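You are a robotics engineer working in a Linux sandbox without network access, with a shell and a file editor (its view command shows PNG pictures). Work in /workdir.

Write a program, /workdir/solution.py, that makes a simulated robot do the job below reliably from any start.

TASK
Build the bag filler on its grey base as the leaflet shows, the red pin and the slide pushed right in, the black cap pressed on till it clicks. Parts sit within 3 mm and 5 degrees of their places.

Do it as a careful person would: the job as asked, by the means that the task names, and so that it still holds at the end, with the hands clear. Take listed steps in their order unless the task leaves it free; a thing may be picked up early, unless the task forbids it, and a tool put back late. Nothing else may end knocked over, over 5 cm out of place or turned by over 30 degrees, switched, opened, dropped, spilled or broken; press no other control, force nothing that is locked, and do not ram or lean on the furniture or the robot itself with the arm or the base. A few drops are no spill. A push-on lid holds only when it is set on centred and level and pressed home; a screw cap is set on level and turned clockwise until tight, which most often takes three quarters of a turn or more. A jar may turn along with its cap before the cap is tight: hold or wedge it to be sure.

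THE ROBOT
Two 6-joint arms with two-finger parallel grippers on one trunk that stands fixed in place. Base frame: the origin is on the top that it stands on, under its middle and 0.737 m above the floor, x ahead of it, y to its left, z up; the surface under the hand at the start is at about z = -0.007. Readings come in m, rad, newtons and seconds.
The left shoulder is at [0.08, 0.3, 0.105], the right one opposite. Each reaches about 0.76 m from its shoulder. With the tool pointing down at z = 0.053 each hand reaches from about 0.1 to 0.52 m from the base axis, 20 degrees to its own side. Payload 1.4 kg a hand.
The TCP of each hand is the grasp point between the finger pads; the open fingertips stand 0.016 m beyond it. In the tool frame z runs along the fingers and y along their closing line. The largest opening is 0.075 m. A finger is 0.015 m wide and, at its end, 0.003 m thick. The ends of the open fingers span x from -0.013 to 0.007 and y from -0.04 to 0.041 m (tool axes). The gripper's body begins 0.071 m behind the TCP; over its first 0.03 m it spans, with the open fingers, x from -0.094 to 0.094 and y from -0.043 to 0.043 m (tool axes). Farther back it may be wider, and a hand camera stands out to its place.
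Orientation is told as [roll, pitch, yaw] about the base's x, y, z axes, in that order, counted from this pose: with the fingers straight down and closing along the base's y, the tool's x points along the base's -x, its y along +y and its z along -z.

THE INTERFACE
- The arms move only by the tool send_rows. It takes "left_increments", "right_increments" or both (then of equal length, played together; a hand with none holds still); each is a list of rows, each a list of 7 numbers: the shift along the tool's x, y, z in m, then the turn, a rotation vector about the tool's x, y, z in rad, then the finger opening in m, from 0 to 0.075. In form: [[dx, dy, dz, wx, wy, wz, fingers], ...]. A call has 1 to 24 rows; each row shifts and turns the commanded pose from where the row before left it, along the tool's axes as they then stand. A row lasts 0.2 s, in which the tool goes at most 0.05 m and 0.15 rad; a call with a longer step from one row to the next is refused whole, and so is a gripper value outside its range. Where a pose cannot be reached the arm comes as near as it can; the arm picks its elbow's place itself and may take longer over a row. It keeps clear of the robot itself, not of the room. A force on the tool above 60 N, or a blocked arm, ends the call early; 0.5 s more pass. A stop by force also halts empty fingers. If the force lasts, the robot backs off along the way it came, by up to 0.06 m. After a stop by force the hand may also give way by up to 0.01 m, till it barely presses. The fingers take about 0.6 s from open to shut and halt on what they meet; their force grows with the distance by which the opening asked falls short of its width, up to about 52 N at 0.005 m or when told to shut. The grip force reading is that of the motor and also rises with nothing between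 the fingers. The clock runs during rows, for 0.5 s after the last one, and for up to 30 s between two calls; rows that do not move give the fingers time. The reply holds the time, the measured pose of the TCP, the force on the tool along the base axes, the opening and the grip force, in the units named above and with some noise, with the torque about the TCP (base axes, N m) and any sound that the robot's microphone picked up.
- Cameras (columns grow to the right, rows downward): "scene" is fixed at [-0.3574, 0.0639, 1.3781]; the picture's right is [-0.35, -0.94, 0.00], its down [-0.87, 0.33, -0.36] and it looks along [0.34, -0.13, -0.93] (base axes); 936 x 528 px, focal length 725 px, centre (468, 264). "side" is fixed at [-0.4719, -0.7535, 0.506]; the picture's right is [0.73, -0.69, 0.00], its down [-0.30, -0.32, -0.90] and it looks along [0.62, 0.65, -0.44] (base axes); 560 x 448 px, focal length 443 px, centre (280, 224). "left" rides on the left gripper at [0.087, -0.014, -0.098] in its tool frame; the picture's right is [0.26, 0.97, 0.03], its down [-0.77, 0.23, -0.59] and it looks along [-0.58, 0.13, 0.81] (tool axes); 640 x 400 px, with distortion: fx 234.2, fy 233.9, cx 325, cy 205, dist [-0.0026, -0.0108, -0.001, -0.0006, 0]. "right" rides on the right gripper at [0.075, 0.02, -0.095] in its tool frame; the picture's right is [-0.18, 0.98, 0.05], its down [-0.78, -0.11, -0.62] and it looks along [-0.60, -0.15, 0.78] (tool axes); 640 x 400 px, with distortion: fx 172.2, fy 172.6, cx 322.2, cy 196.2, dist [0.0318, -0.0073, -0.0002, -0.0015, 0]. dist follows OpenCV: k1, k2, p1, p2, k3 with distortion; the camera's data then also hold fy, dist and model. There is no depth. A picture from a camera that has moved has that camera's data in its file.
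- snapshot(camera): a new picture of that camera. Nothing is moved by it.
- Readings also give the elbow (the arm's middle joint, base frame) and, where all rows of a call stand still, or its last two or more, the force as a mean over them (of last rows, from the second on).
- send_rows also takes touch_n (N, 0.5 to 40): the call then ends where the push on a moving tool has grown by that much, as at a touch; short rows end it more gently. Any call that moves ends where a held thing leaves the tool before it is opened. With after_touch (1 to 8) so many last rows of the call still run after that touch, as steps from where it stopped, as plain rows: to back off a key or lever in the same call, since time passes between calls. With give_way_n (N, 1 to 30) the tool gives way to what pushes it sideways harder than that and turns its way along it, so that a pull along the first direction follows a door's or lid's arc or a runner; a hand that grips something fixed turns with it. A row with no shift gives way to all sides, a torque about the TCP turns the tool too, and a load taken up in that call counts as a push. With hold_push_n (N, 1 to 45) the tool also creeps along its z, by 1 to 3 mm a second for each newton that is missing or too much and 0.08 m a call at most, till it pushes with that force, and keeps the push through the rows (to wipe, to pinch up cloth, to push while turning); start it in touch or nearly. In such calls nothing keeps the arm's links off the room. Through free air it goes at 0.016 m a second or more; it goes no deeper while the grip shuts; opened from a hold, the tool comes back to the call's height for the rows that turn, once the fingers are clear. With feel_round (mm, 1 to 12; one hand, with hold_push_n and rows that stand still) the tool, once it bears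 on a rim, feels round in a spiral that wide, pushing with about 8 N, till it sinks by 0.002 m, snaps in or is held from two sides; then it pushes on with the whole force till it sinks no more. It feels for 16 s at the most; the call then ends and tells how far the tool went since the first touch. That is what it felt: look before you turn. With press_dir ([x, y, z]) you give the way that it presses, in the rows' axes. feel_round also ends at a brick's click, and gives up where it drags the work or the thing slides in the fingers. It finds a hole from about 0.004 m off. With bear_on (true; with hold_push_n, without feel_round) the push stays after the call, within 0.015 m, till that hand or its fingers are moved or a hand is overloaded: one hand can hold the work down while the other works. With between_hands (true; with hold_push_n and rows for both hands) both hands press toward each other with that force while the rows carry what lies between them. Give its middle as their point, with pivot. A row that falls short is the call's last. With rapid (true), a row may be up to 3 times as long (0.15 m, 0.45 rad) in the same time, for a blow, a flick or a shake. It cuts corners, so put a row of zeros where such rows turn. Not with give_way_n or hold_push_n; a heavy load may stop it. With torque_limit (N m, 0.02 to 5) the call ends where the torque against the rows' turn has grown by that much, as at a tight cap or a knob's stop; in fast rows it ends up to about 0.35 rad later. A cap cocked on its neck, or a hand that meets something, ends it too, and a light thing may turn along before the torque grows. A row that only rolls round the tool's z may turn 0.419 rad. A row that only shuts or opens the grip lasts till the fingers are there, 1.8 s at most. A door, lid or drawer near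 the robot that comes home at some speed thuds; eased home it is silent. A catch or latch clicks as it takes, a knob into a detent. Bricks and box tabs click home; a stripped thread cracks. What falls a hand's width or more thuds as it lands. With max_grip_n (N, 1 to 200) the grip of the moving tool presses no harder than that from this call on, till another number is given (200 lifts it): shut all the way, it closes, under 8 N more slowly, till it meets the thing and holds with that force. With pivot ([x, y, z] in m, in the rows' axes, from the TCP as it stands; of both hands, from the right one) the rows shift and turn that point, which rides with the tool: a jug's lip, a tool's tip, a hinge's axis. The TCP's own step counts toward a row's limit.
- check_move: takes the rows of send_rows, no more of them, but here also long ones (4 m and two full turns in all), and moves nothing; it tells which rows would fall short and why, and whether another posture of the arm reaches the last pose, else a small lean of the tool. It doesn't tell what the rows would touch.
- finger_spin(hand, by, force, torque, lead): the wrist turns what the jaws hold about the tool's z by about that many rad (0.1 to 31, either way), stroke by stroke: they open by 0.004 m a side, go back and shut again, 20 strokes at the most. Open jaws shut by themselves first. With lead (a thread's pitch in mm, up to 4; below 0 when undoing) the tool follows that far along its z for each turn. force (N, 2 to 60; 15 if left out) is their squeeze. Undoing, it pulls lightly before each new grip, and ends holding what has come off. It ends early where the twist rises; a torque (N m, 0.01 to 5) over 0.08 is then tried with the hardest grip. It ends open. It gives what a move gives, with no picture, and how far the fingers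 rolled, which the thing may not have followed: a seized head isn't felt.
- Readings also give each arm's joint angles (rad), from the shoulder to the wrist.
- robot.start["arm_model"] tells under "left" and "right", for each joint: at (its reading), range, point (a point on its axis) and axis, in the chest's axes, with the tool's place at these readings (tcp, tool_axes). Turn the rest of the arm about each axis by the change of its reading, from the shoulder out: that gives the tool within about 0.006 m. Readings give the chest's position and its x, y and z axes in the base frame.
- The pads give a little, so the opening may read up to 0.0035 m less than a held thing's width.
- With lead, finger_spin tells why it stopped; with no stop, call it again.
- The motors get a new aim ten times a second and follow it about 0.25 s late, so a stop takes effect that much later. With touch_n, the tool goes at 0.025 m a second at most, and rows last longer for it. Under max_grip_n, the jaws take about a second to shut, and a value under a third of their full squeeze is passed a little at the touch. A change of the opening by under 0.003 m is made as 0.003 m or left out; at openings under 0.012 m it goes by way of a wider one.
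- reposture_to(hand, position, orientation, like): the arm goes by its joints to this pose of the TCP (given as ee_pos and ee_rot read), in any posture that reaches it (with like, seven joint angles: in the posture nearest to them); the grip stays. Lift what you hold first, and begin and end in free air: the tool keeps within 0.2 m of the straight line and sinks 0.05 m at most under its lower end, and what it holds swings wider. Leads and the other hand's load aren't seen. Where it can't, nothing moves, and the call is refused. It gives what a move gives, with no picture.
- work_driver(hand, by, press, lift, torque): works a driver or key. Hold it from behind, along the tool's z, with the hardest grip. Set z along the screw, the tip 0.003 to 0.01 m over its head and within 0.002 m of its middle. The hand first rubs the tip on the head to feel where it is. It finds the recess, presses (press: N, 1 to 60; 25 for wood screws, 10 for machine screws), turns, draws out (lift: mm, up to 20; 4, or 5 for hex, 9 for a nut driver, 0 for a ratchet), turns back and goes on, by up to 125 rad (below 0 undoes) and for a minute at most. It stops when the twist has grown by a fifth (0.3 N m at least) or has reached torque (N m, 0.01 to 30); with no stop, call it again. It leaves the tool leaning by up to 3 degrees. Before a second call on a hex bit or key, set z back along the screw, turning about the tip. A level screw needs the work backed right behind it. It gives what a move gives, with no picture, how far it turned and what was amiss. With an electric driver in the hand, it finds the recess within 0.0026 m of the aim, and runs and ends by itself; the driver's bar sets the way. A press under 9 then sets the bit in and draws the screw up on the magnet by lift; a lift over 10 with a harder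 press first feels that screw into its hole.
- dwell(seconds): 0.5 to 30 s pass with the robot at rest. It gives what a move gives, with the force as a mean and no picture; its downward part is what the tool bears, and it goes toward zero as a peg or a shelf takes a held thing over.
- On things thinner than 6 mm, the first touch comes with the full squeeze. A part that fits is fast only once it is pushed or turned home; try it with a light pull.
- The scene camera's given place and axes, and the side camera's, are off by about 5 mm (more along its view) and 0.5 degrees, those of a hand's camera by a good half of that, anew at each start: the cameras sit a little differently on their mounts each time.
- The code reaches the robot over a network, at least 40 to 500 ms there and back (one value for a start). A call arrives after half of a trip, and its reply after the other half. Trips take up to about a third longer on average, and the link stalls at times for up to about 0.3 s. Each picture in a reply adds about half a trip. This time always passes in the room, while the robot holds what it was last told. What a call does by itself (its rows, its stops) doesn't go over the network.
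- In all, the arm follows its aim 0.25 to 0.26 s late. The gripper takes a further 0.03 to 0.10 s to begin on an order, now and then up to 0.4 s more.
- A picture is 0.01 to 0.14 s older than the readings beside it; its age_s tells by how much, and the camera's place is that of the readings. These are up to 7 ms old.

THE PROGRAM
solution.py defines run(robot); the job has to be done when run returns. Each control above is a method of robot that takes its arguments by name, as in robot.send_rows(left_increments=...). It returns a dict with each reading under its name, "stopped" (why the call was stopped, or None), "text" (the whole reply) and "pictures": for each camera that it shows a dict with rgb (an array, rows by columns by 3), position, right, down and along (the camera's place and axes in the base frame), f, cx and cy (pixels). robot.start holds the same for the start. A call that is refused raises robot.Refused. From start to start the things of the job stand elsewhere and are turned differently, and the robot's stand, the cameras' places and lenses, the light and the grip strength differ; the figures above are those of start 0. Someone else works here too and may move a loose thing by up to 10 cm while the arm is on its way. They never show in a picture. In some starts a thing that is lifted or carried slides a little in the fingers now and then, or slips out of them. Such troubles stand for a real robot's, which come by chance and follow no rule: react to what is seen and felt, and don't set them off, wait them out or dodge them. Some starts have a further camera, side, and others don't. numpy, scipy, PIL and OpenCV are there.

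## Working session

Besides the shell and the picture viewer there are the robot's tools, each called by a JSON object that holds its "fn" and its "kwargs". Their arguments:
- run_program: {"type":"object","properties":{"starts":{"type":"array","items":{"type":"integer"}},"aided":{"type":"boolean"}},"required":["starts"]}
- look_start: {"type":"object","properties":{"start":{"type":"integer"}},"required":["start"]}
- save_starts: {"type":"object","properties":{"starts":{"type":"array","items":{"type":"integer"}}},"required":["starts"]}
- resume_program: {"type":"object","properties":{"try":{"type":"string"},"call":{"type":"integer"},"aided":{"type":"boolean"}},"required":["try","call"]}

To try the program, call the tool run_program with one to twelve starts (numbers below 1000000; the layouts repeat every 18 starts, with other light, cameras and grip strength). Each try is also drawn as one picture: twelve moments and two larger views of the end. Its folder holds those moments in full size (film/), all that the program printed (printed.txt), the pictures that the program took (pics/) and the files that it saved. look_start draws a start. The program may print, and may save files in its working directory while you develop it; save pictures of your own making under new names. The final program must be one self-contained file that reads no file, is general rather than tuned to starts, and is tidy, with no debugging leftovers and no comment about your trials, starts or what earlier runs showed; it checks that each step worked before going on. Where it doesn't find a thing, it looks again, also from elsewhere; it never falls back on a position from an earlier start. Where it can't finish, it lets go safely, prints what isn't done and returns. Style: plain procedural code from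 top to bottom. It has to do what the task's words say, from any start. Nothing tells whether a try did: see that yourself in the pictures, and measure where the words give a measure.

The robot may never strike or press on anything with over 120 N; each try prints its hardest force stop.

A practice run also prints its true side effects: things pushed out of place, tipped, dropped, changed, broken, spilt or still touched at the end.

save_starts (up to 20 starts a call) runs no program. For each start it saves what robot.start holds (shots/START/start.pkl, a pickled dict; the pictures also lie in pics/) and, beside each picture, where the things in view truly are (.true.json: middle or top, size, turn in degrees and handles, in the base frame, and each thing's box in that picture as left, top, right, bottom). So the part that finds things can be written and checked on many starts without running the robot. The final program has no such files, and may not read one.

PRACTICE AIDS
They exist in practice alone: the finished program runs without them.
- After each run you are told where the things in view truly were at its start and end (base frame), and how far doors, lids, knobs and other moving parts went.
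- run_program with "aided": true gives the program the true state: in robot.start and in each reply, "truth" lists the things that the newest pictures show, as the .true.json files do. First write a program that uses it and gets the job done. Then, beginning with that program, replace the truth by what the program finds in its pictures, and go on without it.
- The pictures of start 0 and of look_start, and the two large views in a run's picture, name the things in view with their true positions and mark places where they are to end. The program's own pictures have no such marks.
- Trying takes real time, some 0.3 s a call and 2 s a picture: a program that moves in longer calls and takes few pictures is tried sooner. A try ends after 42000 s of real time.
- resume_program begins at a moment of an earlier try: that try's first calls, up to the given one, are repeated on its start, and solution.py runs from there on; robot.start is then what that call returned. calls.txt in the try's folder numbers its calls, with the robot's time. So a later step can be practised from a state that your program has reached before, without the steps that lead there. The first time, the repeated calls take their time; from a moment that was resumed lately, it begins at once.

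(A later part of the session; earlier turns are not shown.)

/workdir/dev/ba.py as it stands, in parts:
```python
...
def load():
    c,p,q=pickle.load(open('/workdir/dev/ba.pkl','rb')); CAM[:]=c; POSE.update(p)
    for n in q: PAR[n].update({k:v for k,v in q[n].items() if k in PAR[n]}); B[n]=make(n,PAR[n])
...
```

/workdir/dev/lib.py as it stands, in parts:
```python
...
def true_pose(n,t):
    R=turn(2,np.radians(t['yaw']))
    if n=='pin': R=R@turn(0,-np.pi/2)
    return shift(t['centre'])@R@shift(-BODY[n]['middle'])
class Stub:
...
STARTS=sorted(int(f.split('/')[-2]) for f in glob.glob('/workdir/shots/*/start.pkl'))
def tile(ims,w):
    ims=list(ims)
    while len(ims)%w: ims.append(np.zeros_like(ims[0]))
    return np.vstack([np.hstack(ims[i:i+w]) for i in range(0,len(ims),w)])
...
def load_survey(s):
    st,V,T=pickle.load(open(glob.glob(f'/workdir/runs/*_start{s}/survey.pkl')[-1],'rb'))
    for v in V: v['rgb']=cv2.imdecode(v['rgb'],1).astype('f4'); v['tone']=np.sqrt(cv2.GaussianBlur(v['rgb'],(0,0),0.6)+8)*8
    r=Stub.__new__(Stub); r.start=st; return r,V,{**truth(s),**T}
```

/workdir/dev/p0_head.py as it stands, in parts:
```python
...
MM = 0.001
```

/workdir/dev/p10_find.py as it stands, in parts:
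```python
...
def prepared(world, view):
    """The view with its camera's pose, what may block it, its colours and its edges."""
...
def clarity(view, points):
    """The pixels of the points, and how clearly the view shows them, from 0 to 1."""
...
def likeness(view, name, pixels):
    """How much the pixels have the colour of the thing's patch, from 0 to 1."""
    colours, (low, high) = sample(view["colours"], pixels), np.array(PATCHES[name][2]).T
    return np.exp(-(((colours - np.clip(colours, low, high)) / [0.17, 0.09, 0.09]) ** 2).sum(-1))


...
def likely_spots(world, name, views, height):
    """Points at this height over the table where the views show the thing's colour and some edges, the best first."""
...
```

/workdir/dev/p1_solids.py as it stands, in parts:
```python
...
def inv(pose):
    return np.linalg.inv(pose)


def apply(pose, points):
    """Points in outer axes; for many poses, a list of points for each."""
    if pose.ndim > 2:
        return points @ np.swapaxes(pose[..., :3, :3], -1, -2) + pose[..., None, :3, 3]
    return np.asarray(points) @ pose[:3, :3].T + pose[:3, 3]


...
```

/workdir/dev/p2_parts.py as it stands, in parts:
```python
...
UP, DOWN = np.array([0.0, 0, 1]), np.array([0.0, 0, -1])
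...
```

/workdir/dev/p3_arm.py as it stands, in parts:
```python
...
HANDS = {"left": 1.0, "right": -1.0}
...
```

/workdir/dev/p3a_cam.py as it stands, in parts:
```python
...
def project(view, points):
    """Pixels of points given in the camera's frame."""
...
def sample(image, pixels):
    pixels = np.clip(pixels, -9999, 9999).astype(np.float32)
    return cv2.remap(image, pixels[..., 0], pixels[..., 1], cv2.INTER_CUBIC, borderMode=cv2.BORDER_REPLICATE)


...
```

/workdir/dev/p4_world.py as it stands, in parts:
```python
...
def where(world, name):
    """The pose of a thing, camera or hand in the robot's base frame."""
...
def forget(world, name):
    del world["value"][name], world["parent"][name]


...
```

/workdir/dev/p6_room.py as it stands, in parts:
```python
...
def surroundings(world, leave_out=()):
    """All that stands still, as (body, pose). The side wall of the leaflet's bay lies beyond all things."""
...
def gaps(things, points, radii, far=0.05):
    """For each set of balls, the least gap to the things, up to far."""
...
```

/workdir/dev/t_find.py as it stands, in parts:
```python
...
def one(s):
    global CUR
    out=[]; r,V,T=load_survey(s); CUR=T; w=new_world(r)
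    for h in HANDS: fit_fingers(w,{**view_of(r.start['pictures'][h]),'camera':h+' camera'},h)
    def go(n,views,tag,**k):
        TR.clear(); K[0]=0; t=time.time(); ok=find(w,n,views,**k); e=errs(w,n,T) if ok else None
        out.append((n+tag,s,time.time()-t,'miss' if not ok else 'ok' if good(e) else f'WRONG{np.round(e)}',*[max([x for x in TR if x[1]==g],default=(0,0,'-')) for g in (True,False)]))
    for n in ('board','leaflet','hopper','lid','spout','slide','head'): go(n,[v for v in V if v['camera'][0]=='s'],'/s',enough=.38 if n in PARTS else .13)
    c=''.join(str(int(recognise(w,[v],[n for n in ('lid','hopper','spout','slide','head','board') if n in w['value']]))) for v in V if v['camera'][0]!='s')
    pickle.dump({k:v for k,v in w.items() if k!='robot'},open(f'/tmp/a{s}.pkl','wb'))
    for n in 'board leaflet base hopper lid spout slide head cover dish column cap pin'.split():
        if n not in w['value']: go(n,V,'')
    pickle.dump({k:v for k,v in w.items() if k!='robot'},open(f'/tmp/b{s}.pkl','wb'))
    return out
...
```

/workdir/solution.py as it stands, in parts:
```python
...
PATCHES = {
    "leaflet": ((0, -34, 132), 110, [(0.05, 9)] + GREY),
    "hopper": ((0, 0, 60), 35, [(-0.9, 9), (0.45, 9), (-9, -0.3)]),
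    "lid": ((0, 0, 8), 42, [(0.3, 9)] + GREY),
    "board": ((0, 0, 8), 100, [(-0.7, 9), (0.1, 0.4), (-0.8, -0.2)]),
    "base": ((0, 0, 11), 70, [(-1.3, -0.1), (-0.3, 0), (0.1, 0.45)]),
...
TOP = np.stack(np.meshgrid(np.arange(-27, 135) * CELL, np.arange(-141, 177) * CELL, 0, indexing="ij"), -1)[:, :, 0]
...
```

```bash
cd /workdir/dev; cat harness.py build.py m4.py m5.py lib.py ed.py
```

```text
# ======================================================== DEV HARNESS
import pickle as _pk, time as _time, base64 as _b64, zlib as _zl, sys as _sys
np.set_printoptions(linewidth=220, formatter={'float': lambda x: f'{x:.1f}'})
U = np.array([1e3] * 3 + [57.3] * 3)
TRUE={'base':'filler base','dish':'spill dish','column':'filler column','pin':'red locking pin','head':'filler head','cap':'column cap','spout':'bag spout','slide':'portion slide','cover':'slide cover','hopper':'cracker hopper','lid':'hopper lid','board':'filler parts board','leaflet':'filler leaflet'}
DEV = {"calls": 0, "log": [], "fits": [], "pics": 0, "truth": {}, "file": None, "t0": _time.time()}
def log(*a):
    if DEV["file"] is None: DEV["file"] = open("log.txt", "w")
    print(f'[{DEV["calls"]}]', *a, file=DEV["file"], flush=True)
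class Logged:
    def __init__(s, robot): s.robot, s.start, s.Refused = robot, robot.start, robot.Refused
    def __getattr__(s, name):
        def call(**kw):
            r = getattr(s.robot, name)(**kw); DEV["calls"] += 1
            if name == "snapshot": DEV["pics"] += 1
            if r.get("truth"):
                ts = r["truth"]["things"] if isinstance(r["truth"], dict) else r["truth"]
                if name == "snapshot": DEV["truth"] = {n: t for t in ts for n, k in TRUE.items() if k == t["name"]}
            extra = [l for l in r["text"].split("\n") if l.strip() and "joints allow" not in l and not l.startswith(("left_", "right_", "clock", "chest", "stops so far"))] if name != "snapshot" else []
            if extra and not DEV.get("quiet"): log("   ", name, {k: v for k, v in kw.items() if "increments" not in k}, " | ".join(extra)[:400])
            DEV["log"].append((DEV["calls"], name, kw, {k: v for k, v in r.items() if k != "pictures"}))
            return r
        return call
def bare(world): return {k: v for k, v in world.items() if k != "robot"}
def checkpoint(world, label):
    _pk.dump(bare(world), open(f'cp_{DEV["calls"]:04d}_{label}.pkl', "wb")); log("== checkpoint", label, f'{_time.time() - DEV["t0"]:.0f}s')
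def restored(robot):
    world = _pk.loads(_zl.decompress(_b64.b64decode(RESUME[1]))); world["robot"] = robot; DEV["calls"] = RESUME[0]; return world
def true_pose(n, t):
    R = turn(2, np.radians(t['yaw']))
    if n == 'pin': R = R @ turn(0, -np.pi / 2)
    return shift(t['centre']) @ R @ shift(-BODY[n]['middle'])
def off_truth(world, n):
    t = DEV["truth"].get(n)
    if t is None or n not in world["value"]: return ""
    p = where(world, n); yaw = np.degrees(np.arctan2(p[1, 0], p[0, 0]))
    return f'err {(apply(p, BODY[n]["middle"]) - t["centre"]) * 1e3} yaw {(yaw - t["yaw"] + 45) % 90 - 45:.1f} tilt {np.degrees(np.arccos(np.clip(p[2, 2], -1, 1))):.1f}/{t["tilt"]}'
_see, _fit = see, fit
def see(world, camera):
    view = _see(world, camera); view["id"] = DEV["calls"]
    if not DEV.get("nopics"):
        _pk.dump({**view, "rgb": view["rgb"].astype("u1"), "tone": None}, open(f'view_{view["id"]:04d}.pkl', "wb"))
    return view
_rec = recognise
def small(w): return {k: (dict(w[k]) if isinstance(w[k], dict) else w[k].astype("f4") if k == "cov" else w[k]) for k in ("value", "parent", "read", "opening", "mount", "cov")}
def fit(world, view, shapes):
    match, fitted = _fit(world, view, shapes); DEV.setdefault("m", []).append(match); return match, fitted
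def recognise(world, views, names, others=(), **kw):
    before = small(world); was = where(world, names[0]); DEV["m"] = []; ok = _rec(world, views, names, others, **kw)
    if not DEV.get("mute"):
        with open("fits.pkl", "ab") as f:
            for v in views: _pk.dump((v.get("id"), names, max(DEV["m"]), before, {k: v for k, v in small(world).items() if k != "cov"}, DEV["truth"]), f)
        ms = " ".join("/".join(f"{m * 100:.0f}" for m in DEV["m"][i:i + len(views)]) for i in range(0, len(DEV["m"]), len(views)))
        if not (DEV.get("brief") and ok and names[0] == "base"): log(" see", ",".join(v["camera"][0] + str(v.get("id")) for v in views), names[0] + "+" * (len(names) - 1), ms, "moved" if ok else "NOT SEEN", between(was, where(world, names[0])) * U, off_truth(world, names[0]))
    return ok
def finish():
    _pk.dump(DEV["log"], open("log.pkl", "wb")); log("end", f'{_time.time() - DEV["t0"]:.0f}s', DEV["pics"], "pics")
def from_truth(world):
    ts = world["robot"].start["truth"]; ts = ts["things"] if isinstance(ts, dict) else ts
    T = {n: t for t in ts for n, k in TRUE.items() if k == t["name"]}; T = {**KNOWN, **T}
    z = T["base"]["foot_top_z"][0]; d = spread(5, 5, .3, .2, .2, 2)
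    for n, t in T.items():
        p = shift(0, 0, -z) @ true_pose(n, t)
        if n in ("board", "leaflet") or abs(p[2, 3]) < 0.002: p[2, 3] = 0
        believe(world, n, "table", nudged(p, world["dice"].normal(0, 1, 6) * spread(3, 3, 0, 0, 0, 1)), d)
def state(w,h,label,ref=None):
    r=w['reply']; log(label,'pos',between(ref,w['read'][h])*U if ref is not None else '', 'lead',np.degrees(lead(w,h)),'F',np.array(r.get(h+'_mean force',r[h+'_wrist_force'])))
def off_goal(w,n):
    g=goal_of(w,n); b=where(w,'base')[:3,:3]; d=between(g,where(w,n)); return np.r_[d[:3]@b,d[3:]@b]*U
def calibrate(w):
    for h in HANDS: fit_fingers(w,{**view_of(w['robot'].start['pictures'][h]),'camera':h+' camera'},h)
    for h in HANDS: park(w,h)
    for h in HANDS:
        for side in ((0,HANDS[h],1.5),(-1,0,0.8),(0,0,1)):
            v=look_at(w,[h],outline_of(w,'base'),[side],0.24); recognise(w,[v],['base'])
        log(h,np.degrees(w['value'][h+' error']),w['value']['table'][2,3]*1e3)
        park(w,h)
"""build.py MAIN [start=N] [resume=path] -> /workdir/solution.py ; MAIN 'final' gives the clean file"""
import sys,pickle,zlib,base64,json,glob,re
os_=dict(a.split('=') for a in sys.argv[2:]); D='/workdir/dev/'
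src=''.join(open(D+f+'.py').read() for f in open(D+'order.txt').read().split()).rstrip()+'\n'
if sys.argv[1]!='final':
    src+='\n'+open(D+'harness.py').read()
    K={}
    if 'start' in os_:
        sys.path.insert(0,D); import lib
        for k in lib.STARTS:
            if k%18==int(os_['start'])%18: K={**lib.truth(k),**K}
        K.update(lib.truth(int(os_['start'])))
    src+=f'KNOWN={K!r}\n'
    if 'resume' in os_:
        f=glob.glob(os_['resume'])[0]; n=int(re.search(r'cp_(\d+)',f).group(1)); print('resume call',n,f)
        src+=f"RESUME=({n},{base64.b64encode(zlib.compress(open(f,'rb').read()))!r})\n"
    else: src+='RESUME=None\n'
    src+=open(D+sys.argv[1]+'.py').read()
compile(src,'solution.py','exec'); open('/workdir/solution.py','w').write(src)
def run(robot):
    robot = Logged(robot)
    try:
        if RESUME: w = restored(robot)
        else:
            w = new_world(robot); from_truth(w); calibrate(w); checkpoint(w, 'cal')
        for n in PARTS:
            if n in w['built']: continue
            for k in range(4):
                if assemble(w, n): break
            else: break
            w['built'].append(n); checkpoint(w, n)
        for h in HANDS: park(w, h)
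    except Exception:
        import traceback; log(traceback.format_exc())
    finish()
def run(robot):
    robot = Logged(robot); DEV['nopics']=1
    try:
        w = new_world(robot); V=[]; RAW=[]; TT={}
        def snap(c):
            v=see(w,c); RAW.append(v); V.append({**v,'rgb':cv2.imencode('.png',v['rgb'].astype('u1'))[1],'tone':None}); TT.update(DEV['truth'])
        snap('scene')
        for h in HANDS: log(rise(w,h))
        for sw in ((0,0),(-0.75,-0.65),(-1.5,-1.3),(0.7,0.75),(1.35,1.5)):
            if sw[0]==0.7:
                L=true_pose('leaflet',TT['leaflet']) if 'leaflet' in TT else shift(np.array(TT['base']['centre'])*[1,1,0]+[.3,0,0])@turn(2,-1.65)
                believe(w,'leaflet','table',L,spread(1,1,1,1,1,1))
            for h,s in zip(HANDS,sw):
                if room(h,np.array([LOOKOUT+[s,0,0,0,0,0]]),carried_by(w,h,.075),surroundings(w))[0]>.025 and travel(w,h,LOOKOUT+[s,0,0,0,0,0]): snap(h)
                else: log('no',h,s)
            snap('scene')
        st={k:v for k,v in robot.start.items() if k!='truth'}
        _pk.dump((st,V,TT),open('survey.pkl','wb'))
        KNOWN.update(TT); from_truth(w); DEV['nopics']=0
        if TT['column']['tilt']>45: forget(w,'column')
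        for h in HANDS: fit_fingers(w,{**view_of(robot.start['pictures'][h]),'camera':h+' camera'},h)
        for v in RAW:
            if v['camera'][0]!='s': recognise(w,[v],['base'])
        park(w,'right')
        if 'column' in w['value']:
          for up in (0.6,1.2):
            C=where(w,'column'); sides=[C[:3,:3]@[x,y,up] for x in (-1,1) for y in (-1,1)]
            v=look_at(w,['left'],apply(C,[(0,0,.022),(0,0,.06)]),sides,0.15)
            if v: recognise(w,[v],['column'],[unsure(w,'column',spread(8,8,1,1,1,5))])
    except Exception:
        import traceback; log(traceback.format_exc())
    finish()
import pickle,json,glob,os,sys,time
ORDER=open('/workdir/dev/order.txt').read().split()
for f in ORDER: exec(compile(open(f'/workdir/dev/{f}.py').read(),f,'exec'))
np.set_printoptions(precision=2,suppress=True,linewidth=200)
TRUE={'base':'filler base','dish':'spill dish','column':'filler column','pin':'red locking pin','head':'filler head','cap':'column cap','spout':'bag spout','slide':'portion slide','cover':'slide cover','hopper':'cracker hopper','lid':'hopper lid','board':'filler parts board','leaflet':'filler leaflet'}
def truth(s):
    out={}
    for f in glob.glob(f'/workdir/shots/{s}/pics/*.true.json'):
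        for t in json.load(open(f))['things']: out[t['name']]=t
    return {n:out[k] for n,k in TRUE.items() if k in out}
def true_pose(n,t):
    R=turn(2,np.radians(t['yaw']))
    if n=='pin': R=R@turn(0,-np.pi/2)
    return shift(t['centre'])@R@shift(-BODY[n]['middle'])
class Stub:
    def __init__(s,n): s.start=pickle.load(open(f'/workdir/shots/{n}/start.pkl','rb'))
STARTS=sorted(int(f.split('/')[-2]) for f in glob.glob('/workdir/shots/*/start.pkl'))
def tile(ims,w):
    ims=list(ims)
    while len(ims)%w: ims.append(np.zeros_like(ims[0]))
    return np.vstack([np.hstack(ims[i:i+w]) for i in range(0,len(ims),w)])
def draw(world,view,names,px=360,centre=None,size=None,label='',dots=True):
    cam=where(world,view['camera']); n=names[0]
    c=apply(where(world,n),BODY[n]['middle']) if centre is None else centre; size=size or BODY[n]['radius']*2.3+.01
    e=cam[:3,3]; z=unit(c-e); x=unit(np.cross(z,[0.001,0,1])); y=np.cross(z,x)
    a,b=np.meshgrid(*[np.linspace(-size/2,size/2,px)]*2)
    uv=project(view,apply(inv(cam),c+a[...,None]*x+b[...,None]*y)); im=sample(view['rgb'],uv)*in_picture(view,uv,0)[...,None]
    im=((im.clip(0,255)/255)**0.65*255).astype('u1')[...,::-1].copy()
    for k,(n,o,P,T) in enumerate(edge_pieces(world,view,shapes_of([n for n in names if n in world['value']])) if dots else []):
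        d=apply(where(world,n),P)-e; d=d/(d@z)[:,None]*np.linalg.norm(c-e)
        for u,v in zip(d@x,d@y): cv2.circle(im,(int(((u/size+.5)*(px-1))*16),int(((v/size+.5)*(px-1))*16)),12,[(255,0,255),(0,200,0),(0,120,255)][k%3],-1,cv2.LINE_AA,4)
    cv2.putText(im,str(label),(4,16),0,0.5,(0,0,0),3); cv2.putText(im,str(label),(4,16),0,0.5,(0,255,255),1)
    return im
U=np.array([1e3]*3+[57.3]*3)
LAYOUTS=[0,1,2,3,4,5,24,7,8,9,10,11,12,13,14,15,16,17]
def true_world(s):
    w=new_world(Stub(s)); T={}
    for k in STARTS:
        if k%18==s%18: T={**truth(k),**T}
    T.update(truth(s)); z=T['base']['foot_top_z'][0]; w['value']['table']=shift(0,0,z); d=spread(1,1,.3,.2,.2,1)
    for n,t in T.items():
        p=true_pose(n,t)
        if n=='column' and t['tilt']>45: p=shift(t['centre'])@turn(2,np.radians(t['yaw']))@turn(0,np.pi/2)@shift(-BODY[n]['middle'])
        if n in('board','leaflet'): p[2,3]=z
        believe(w,n,'table',shift(0,0,-z)@p,d)
    if 'board' not in T: believe(w,'board','table',shift(where(w,'pin')[:3,3]*[1,1,0])@turn(2,np.radians(T['pin']['yaw']))@shift(.0705,.126,0),d)
    if 'leaflet' not in T: believe(w,'leaflet','table',shift(where(w,'base')[:3,3]*[1,1,0]+[.33,0,0])@turn(2,-1.62),d)
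    return w
def plot(series,w=420,h=300,xl=None,yl=None,label=''):
    im=np.full((h,w,3),255,'u1'); A=np.vstack([np.c_[x,y] for x,y in series]); xl=xl or (A[:,0].min(),A[:,0].max()); yl=yl or (A[:,1].min(),A[:,1].max())
    P=lambda x,y:(int((np.clip(x,*xl)-xl[0])/(xl[1]-xl[0])*(w-20)+10),int(h-10-(np.clip(y,*yl)-yl[0])/(yl[1]-yl[0])*(h-20)))
    cv2.line(im,P(0,yl[0]),P(0,yl[1]),(200,)*3); cv2.line(im,P(xl[0],0),P(xl[1],0),(200,)*3); cv2.rectangle(im,(0,0),(w-1,h-1),(0,0,0))
    for k,(x,y) in enumerate(series):
        for a,b in zip(x,y): cv2.circle(im,P(a,b),2,[(200,0,0),(0,0,220),(0,150,0),(0,0,0)][k%4],-1)
    cv2.putText(im,f'{label} x{xl[0]:.2g}..{xl[1]:.2g} y{yl[0]:.2g}..{yl[1]:.2g}',(6,14),0,0.45,(0,0,0)); return im
def run_dir(r): return glob.glob(f'/workdir/runs/{r}*')[0]
def load_view(r,i):
    v=pickle.load(open(f'{run_dir(r)}/view_{i:04d}.pkl','rb')); v['rgb']=v['rgb'].astype('f4'); v['tone']=np.sqrt(cv2.GaussianBlur(v['rgb'],(0,0),0.6)+8)*8; return v
def load_fits(r):
    out=[]; f=open(f'{run_dir(r)}/fits.pkl','rb')
    while f.peek(1):
        i,names,m,b,a,T=pickle.load(f); b['cov']=b['cov'].astype(float); out.append(dict(id=i,names=names,match=m,before=b,after={**b,**a},truth=T))
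    return out
def show(r,items,px=400,cols=4,dots=True):
    """items: (view id, names[, centre offset in first's frame (mm), size mm])"""
    F=load_fits(r); ims=[]
    for it in items:
        f=[f for f in F if f['id']==it[0]][-1]; v=load_view(r,it[0]); w=f['after']; names=it[1].split('+')
        c,s=(apply(where(w,names[0]),np.array(it[2])*MM),it[3]*MM) if len(it)>2 else (None,None)
        for d in ([0,1] if dots==2 else [dots]): ims.append(draw(w,v,names,px,c,s,f"{it[0]} {f['match']:.2f}",d))
    cv2.imwrite('/workdir/v/a.png',tile(ims,cols))
def load_survey(s):
    st,V,T=pickle.load(open(glob.glob(f'/workdir/runs/*_start{s}/survey.pkl')[-1],'rb'))
    for v in V: v['rgb']=cv2.imdecode(v['rgb'],1).astype('f4'); v['tone']=np.sqrt(cv2.GaussianBlur(v['rgb'],(0,0),0.6)+8)*8
    r=Stub.__new__(Stub); r.start=st; return r,V,{**truth(s),**T}
def sub(f,*pairs):
    s=open(f).read()
    for a,b in zip(pairs[::2],pairs[1::2]):
        assert s.count(a)==1,(f,a,s.count(a)); s=s.replace(a,b)
    open(f,'w').write(s)
def cut(f,a,b,new):
    """replace from a up to (not including) b; b=None -> end"""
    s=open(f).read(); assert s.count(a)==1,(f,a,s.count(a)); i=s.index(a); j=len(s) if b is None else s.index(b,i+1)
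    open(f,'w').write(s[:i]+new+s[j:])
```

```bash
cd /workdir/dev; ls /tmp/*.pkl | head -40; cat > t.py <<'E'
from lib import *
s=int(sys.argv[1]); r,V,T=load_survey(s)
ims=[cv2.resize(v['rgb'].astype('u1')[...,::-1],(480,300),interpolation=cv2.INTER_AREA) for v in V]
print([v['camera'] for v in V])
cv2.imwrite('../v/a.png',tile(ims,4))
for n,t in T.items(): print(n,np.round(t['centre'],3),t['yaw'],t['tilt'])
E
python3 t.py 1
```

```text
/tmp/a0.pkl
/tmp/a1.pkl
/tmp/a10.pkl
/tmp/a11.pkl
/tmp/a13.pkl
/tmp/a15.pkl
/tmp/a17.pkl
/tmp/a2.pkl
/tmp/a24.pkl
/tmp/a4.pkl
/tmp/a5.pkl
/tmp/a7.pkl
/tmp/a8.pkl
/tmp/a9.pkl
/tmp/b0.pkl
/tmp/b1.pkl
/tmp/b10.pkl
/tmp/b11.pkl
/tmp/b13.pkl
/tmp/b15.pkl
/tmp/b17.pkl
/tmp/b2.pkl
/tmp/b24.pkl
/tmp/b4.pkl
/tmp/b5.pkl
/tmp/b7.pkl
/tmp/b8.pkl
/tmp/b9.pkl
/tmp/views.pkl
['scene camera', 'left camera', 'right camera', 'scene camera', 'left camera', 'right camera', 'scene camera', 'left camera', 'right camera', 'scene camera', 'left camera', 'right camera', 'scene camera', 'left camera', 'right camera', 'scene camera']
base [0.25 0.18 0.02] -81.0 0
dish [0.39 0.22 0.  ] -98.0 0
column [0.33 0.66 0.07] -163.0 0
pin [0.15 0.52 0.01] -85.0 90
head [0.26 0.43 0.03] -120.0 0
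cap [0.14 0.4  0.01] 10.0 0
spout [0.04 0.11 0.02] 58.0 0
slide [ 0.28 -0.02  0.01] 12.0 0
cover [ 0.38 -0.04  0.  ] 176.0 0
hopper [ 0.53 -0.11  0.03] 123.0 0
lid [0.42 0.07 0.01] -93.0 0
leaflet [0.57 0.27 0.12] -80.0 0
board [0.26 0.46 0.01] -85.0 0
```

View /workdir/v/a.png

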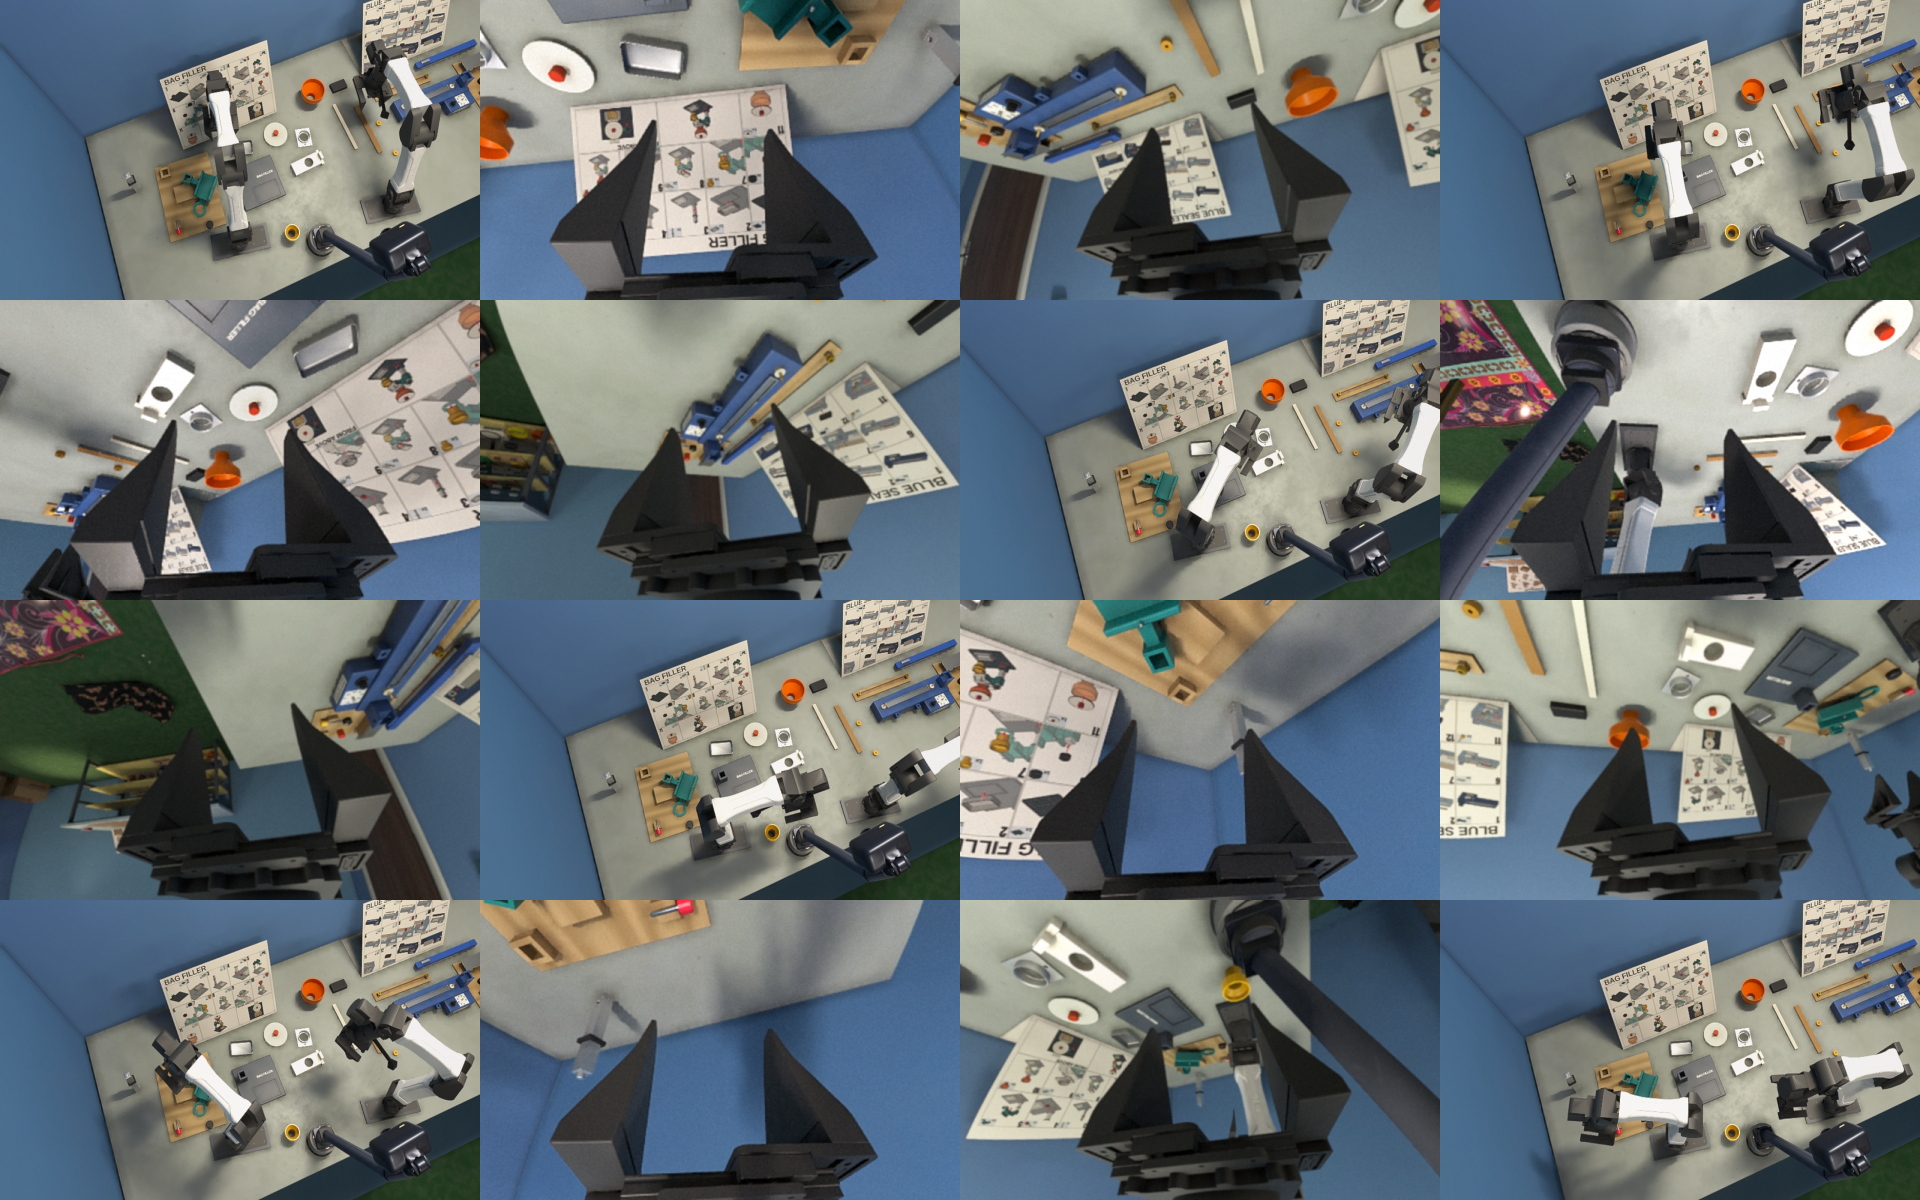

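```bash
cd /workdir/dev; export OMP_NUM_THREADS=1 OPENBLAS_NUM_THREADS=1; cat > t.py <<'E'
from lib import *
ims=[]
for s,n in [(0,'column'),(1,'column'),(2,'column'),(13,'column'),(8,'column'),(0,'cap'),(1,'cap'),(2,'cap'),(9,'cover'),(15,'dish'),(1,'pin'),(13,'pin')]:
    r,V,T=load_survey(s); w=pickle.load(open(f'/tmp/b{s}.pkl','rb'))
    for k in ('column','cap',n):
        if k in w['value']: forget(w,k)
    P=[v for v in (prepared(w,v) for v in V) if v]; tp=apply(true_pose(n,T[n]),np.array(PATCHES[n][0])*MM)
    sp=likely_spots(w,n,P,PATCHES[n][0][2]*MM+3*MM)
    print(s,n,tp,[(round(float(h),2),int(np.linalg.norm((p-tp)[:2])*1e3)) for h,p in sp], 'gap',gaps(surroundings(w,['board','base'])[:-1],tp[None,None],0.))
    v=max([v for v in P if v['camera'][0]=='s'],key=lambda v:clarity(v,tp+np.random.default_rng(0).normal(0,.03,(30,3))*[1,1,0]+UP*.03)[1].mean())
    c=project(v,apply(inv(v['eye']),tp)); im=cv2.getRectSubPix(v['rgb'].astype('u1'),(70,70),tuple(map(float,c)))
    im=cv2.resize(im[...,::-1],(280,280),interpolation=cv2.INTER_CUBIC); cv2.putText(im,f'{s} {n}',(4,16),0,.5,(0,255,255)); ims.append(im)
cv2.imwrite('../v/a.png',tile(ims,6))
E
python3 t.py
```

```text
0 column [0.05 0.14 0.1 ] [(0.56, 262), (0.54, 269), (0.53, 303), (0.53, 149), (0.52, 46), (0.51, 172), (0.49, 226), (0.49, 198)] gap [0.05]
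1 column [0.33 0.66 0.09] [(0.54, 947), (0.51, 916), (0.51, 967), (0.5, 999), (0.41, 1033), (0.41, 905), (0.41, 614), (0.4, 267)] gap [0.05]
2 column [0.5  0.42 0.11] [(0.53, 804), (0.49, 718), (0.48, 550), (0.47, 625), (0.46, 687), (0.46, 736), (0.44, 637), (0.44, 723)] gap [0.05]
13 column [0.52 0.19 0.11] [(0.54, 423), (0.53, 441), (0.52, 415), (0.51, 642), (0.5, 674), (0.46, 665), (0.44, 588), (0.41, 628)] gap [0.05]
8 column [ 0.45 -0.04  0.09] [(0.55, 536), (0.54, 617), (0.54, 415), (0.52, 7), (0.52, 659), (0.51, 464), (0.51, 488), (0.5, 405)] gap [0.05]
0 cap [0.19 0.13 0.01] [(0.55, 378), (0.55, 767), (0.54, 636), (0.54, 304), (0.53, 812), (0.51, 329), (0.5, 215), (0.5, 332)] gap [0.05]
1 cap [0.14 0.4  0.01] [(0.55, 805), (0.53, 748), (0.53, 798), (0.51, 186), (0.49, 413), (0.49, 614), (0.48, 301), (0.48, 721)] gap [0.04]
2 cap [0.2  0.37 0.  ] [(0.5, 920), (0.49, 379), (0.49, 869), (0.49, 682), (0.48, 864), (0.48, 9), (0.48, 459), (0.47, 356)] gap [0.05]
9 cover [0.38 0.37 0.  ] [(0.44, 93), (0.43, 558), (0.43, 119), (0.43, 294), (0.43, 306), (0.42, 358), (0.4, 167), (0.4, 241)] gap [0.05]
15 dish [0.46 0.07 0.01] [(0.5, 84), (0.5, 135), (0.44, 457), (0.42, 516), (0.42, 406), (0.37, 213), (0.37, 253), (0.37, 285)] gap [0.05]
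1 pin [0.13 0.52 0.01] [(0.62, 650), (0.49, 684), (0.46, 665), (0.33, 6), (0.17, 151), (0.16, 762), (0.15, 24), (0.13, 629)] gap [0.05]
13 pin [0.3  0.37 0.02] [(0.41, 3), (0.13, 33), (0.12, 45)] gap [0.05]
```

View /workdir/v/a.png

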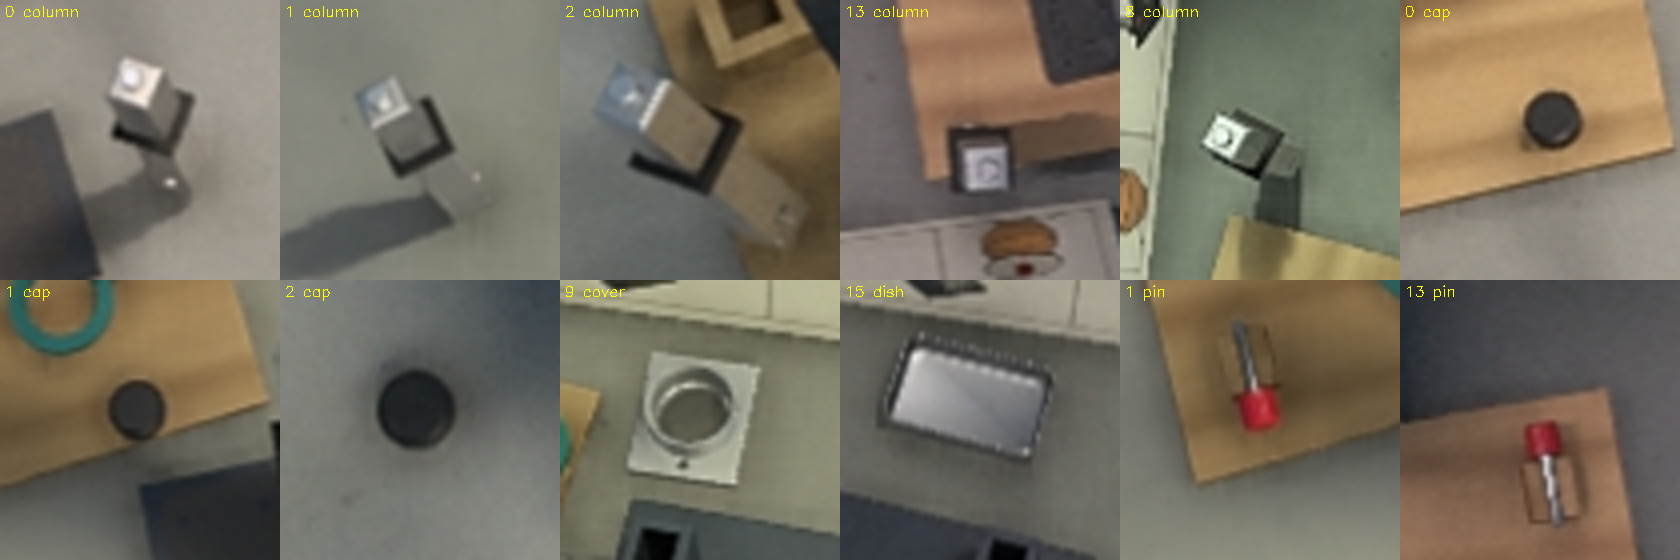

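```bash
cd /workdir/dev; export OMP_NUM_THREADS=1 OPENBLAS_NUM_THREADS=1; cat > t.py <<'E'
from lib import *
ims=[]
for s,n in [(0,'cap'),(1,'cap'),(2,'cap')]:
    r,V,T=load_survey(s); w=pickle.load(open(f'/tmp/b{s}.pkl','rb'))
    for k in ('column','cap',n):
        if k in w['value']: forget(w,k)
    P=[v for v in (prepared(w,v) for v in V) if v]
    points=apply(where(w,'table'),TOP.reshape(-1,3)+UP*.011)
    for kind in 'sh':
      S=0
      for v in P:
        if (v['camera'][0]=='s')!=(kind=='s'): continue
        px,wt=clarity(v,points); px=px.reshape(TOP.shape[:2]+(2,)); wt=wt.reshape(TOP.shape[:2])
        S=S+np.dstack([sample(v['rgb'],px),likeness(v,n,px),np.ones_like(wt)])*wt[...,None]
      S=S/(S[...,-1:]+1e-6); im=S[...,2::-1].copy(); im[S[...,-1]<.5]=(255,0,255)
      im=np.where(S[...,3:4]>.5,(0,255,0),im)
      ims.append(cv2.resize(im[::-1,::-1].clip(0,255).astype('u1'),None,fx=2.5,fy=2.5))
cv2.imwrite('../v/a.png',tile(ims,2))
E
python3 t.py
```

```text
(no output)
```

View /workdir/v/a.png

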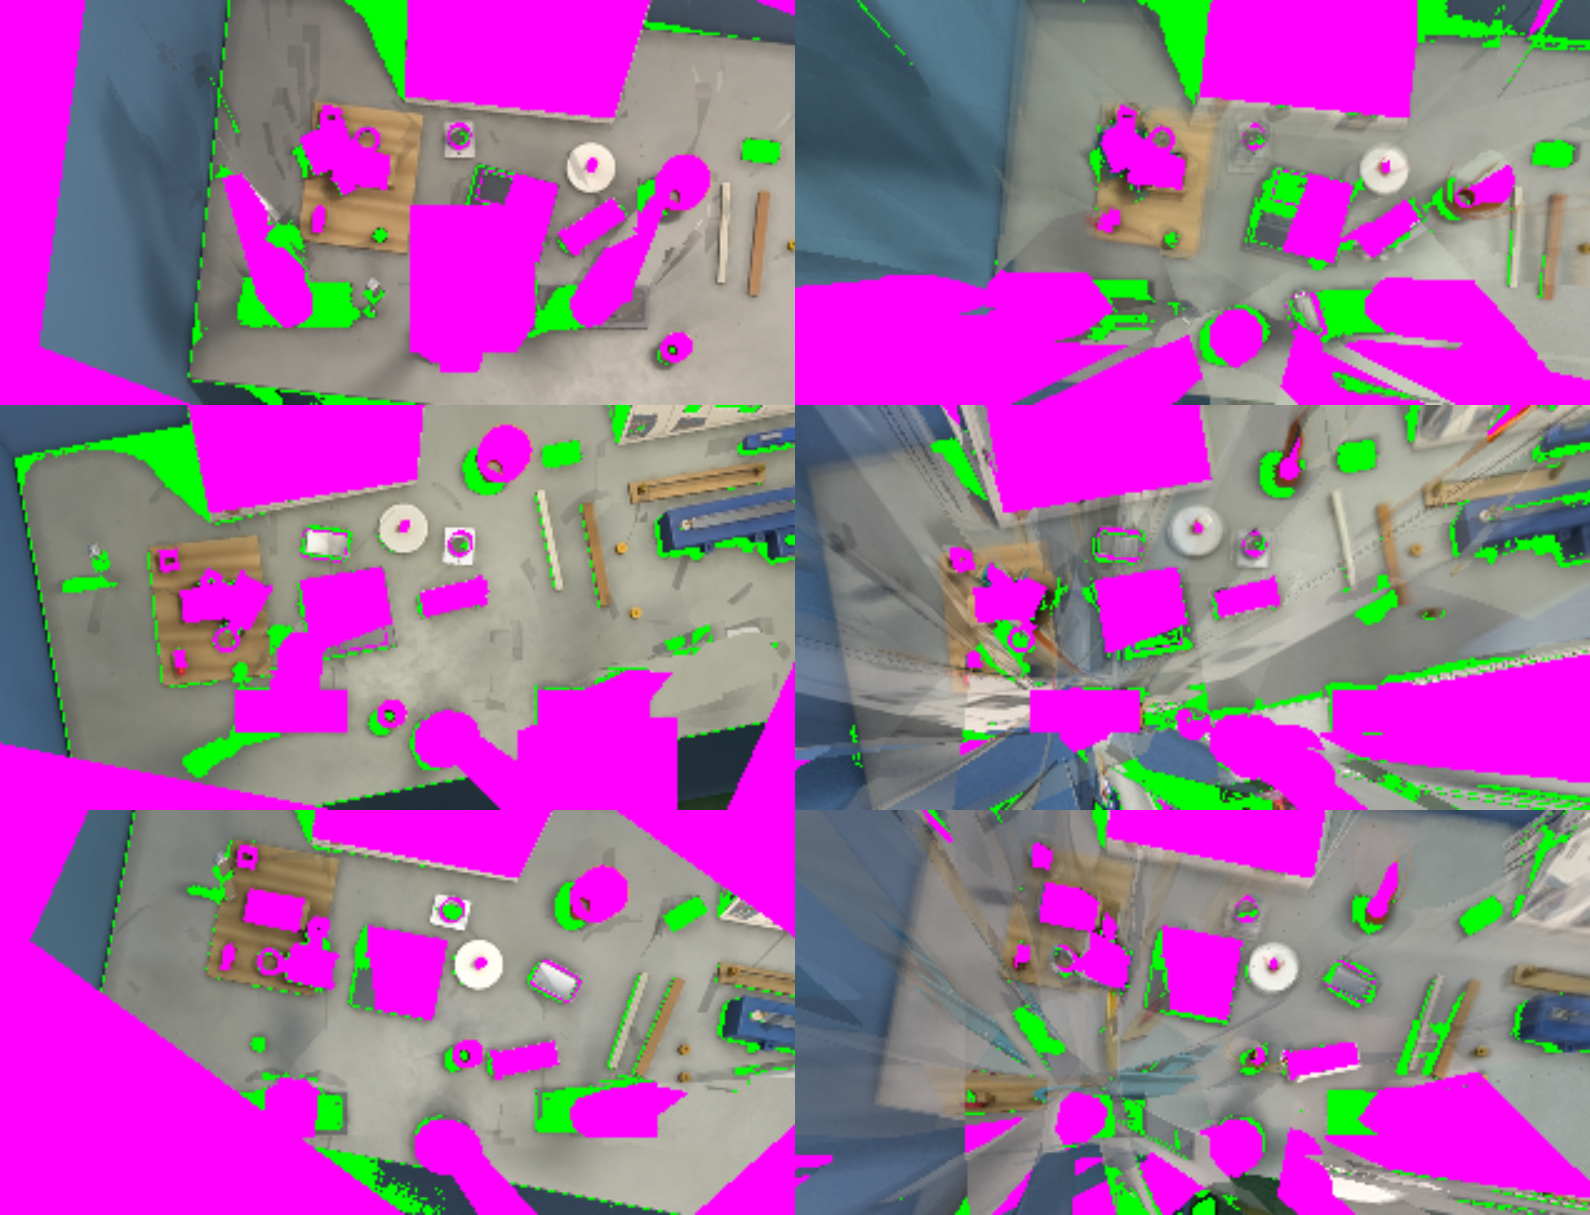

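```bash
cd /workdir/dev; export OMP_NUM_THREADS=1 OPENBLAS_NUM_THREADS=1; cat > t.py <<'E'
from lib import *
for s in STARTS[:24]:
    st=Stub(s).start
    for h in HANDS:
        p=st['pictures'][h]; k1,k2,_,_,k3=p['dist']; r2=np.linspace(0,12,1201); g=1+r2*(k1+r2*(k2+r2*k3)); rd=np.sqrt(r2)*g
        c=np.hypot(p['cx'],p['cy'])/p['f']; i=np.argmax(np.r_[np.diff(rd)<0,True])
        print(f"{p['f']:.0f} c2 {c*c:.1f} true {r2[np.argmax(rd>c)]:.1f} fold {r2[i]:.1f} |",end=' ')
    if s%2: print()
E
python3 t.py
```

```text
234 c2 2.7 true 0.0 fold 4.2 | 172 c2 4.8 true 5.1 fold 6.7 | 278 c2 1.8 true 2.0 fold 2.7 | 243 c2 2.6 true 3.2 fold 4.1 | 
267 c2 1.9 true 2.0 fold 3.0 | 165 c2 5.4 true 5.6 fold 12.0 | 212 c2 3.5 true 3.8 fold 8.9 | 248 c2 2.5 true 3.1 fold 3.8 | 
244 c2 2.4 true 3.3 fold 4.0 | 191 c2 4.0 true 4.5 fold 6.2 | 235 c2 2.6 true 3.1 fold 3.8 | 189 c2 3.7 true 3.6 fold 5.2 | 
195 c2 3.5 true 3.3 fold 5.8 | 194 c2 3.9 true 4.1 fold 5.8 | 
160 c2 5.8 true 4.8 fold 12.0 | 269 c2 1.9 true 2.3 fold 3.3 | 213 c2 3.1 true 3.1 fold 5.0 | 198 c2 3.7 true 3.9 fold 5.5 | 
193 c2 3.5 true 3.0 fold 12.0 | 184 c2 4.2 true 3.4 fold 12.0 | 164 c2 5.2 true 4.4 fold 12.0 | 194 c2 3.6 true 3.2 fold 12.0 | 
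162 c2 5.2 true 4.7 fold 8.2 | 193 c2 3.9 true 3.9 fold 12.0 | 193 c2 3.8 true 3.9 fold 4.9 | 209 c2 3.2 true 3.4 fold 4.4 | 
188 c2 4.0 true 3.2 fold 7.0 | 174 c2 4.7 true 3.5 fold 12.0 | 208 c2 3.6 true 3.5 fold 4.9 | 170 c2 5.3 true 5.4 fold 7.8 | 
213 c2 3.2 true 3.5 fold 4.0 | 194 c2 3.6 true 3.6 fold 5.0 | 217 c2 3.1 true 4.0 fold 5.2 | 191 c2 4.2 true 4.2 fold 5.7 | 
173 c2 4.9 true 4.5 fold 10.6 | 192 c2 3.9 true 3.5 fold 6.3 | 209 c2 3.5 true 2.6 fold 12.0 | 185 c2 4.1 true 3.6 fold 12.0 | 
160 c2 5.5 true 4.1 fold 12.0 | 176 c2 4.8 true 5.2 fold 6.9 | 187 c2 4.1 true 3.4 fold 12.0 | 192 c2 4.0 true 3.5 fold 12.0 | 212 c2 3.0 true 3.0 fold 4.0 | 201 c2 3.3 true 3.6 fold 5.6 | 
216 c2 2.8 true 2.8 fold 4.3 | 198 c2 3.7 true 3.2 fold 10.0 | 234 c2 2.6 true 3.2 fold 3.8 | 262 c2 2.1 true 2.8 fold 3.3 | 
```

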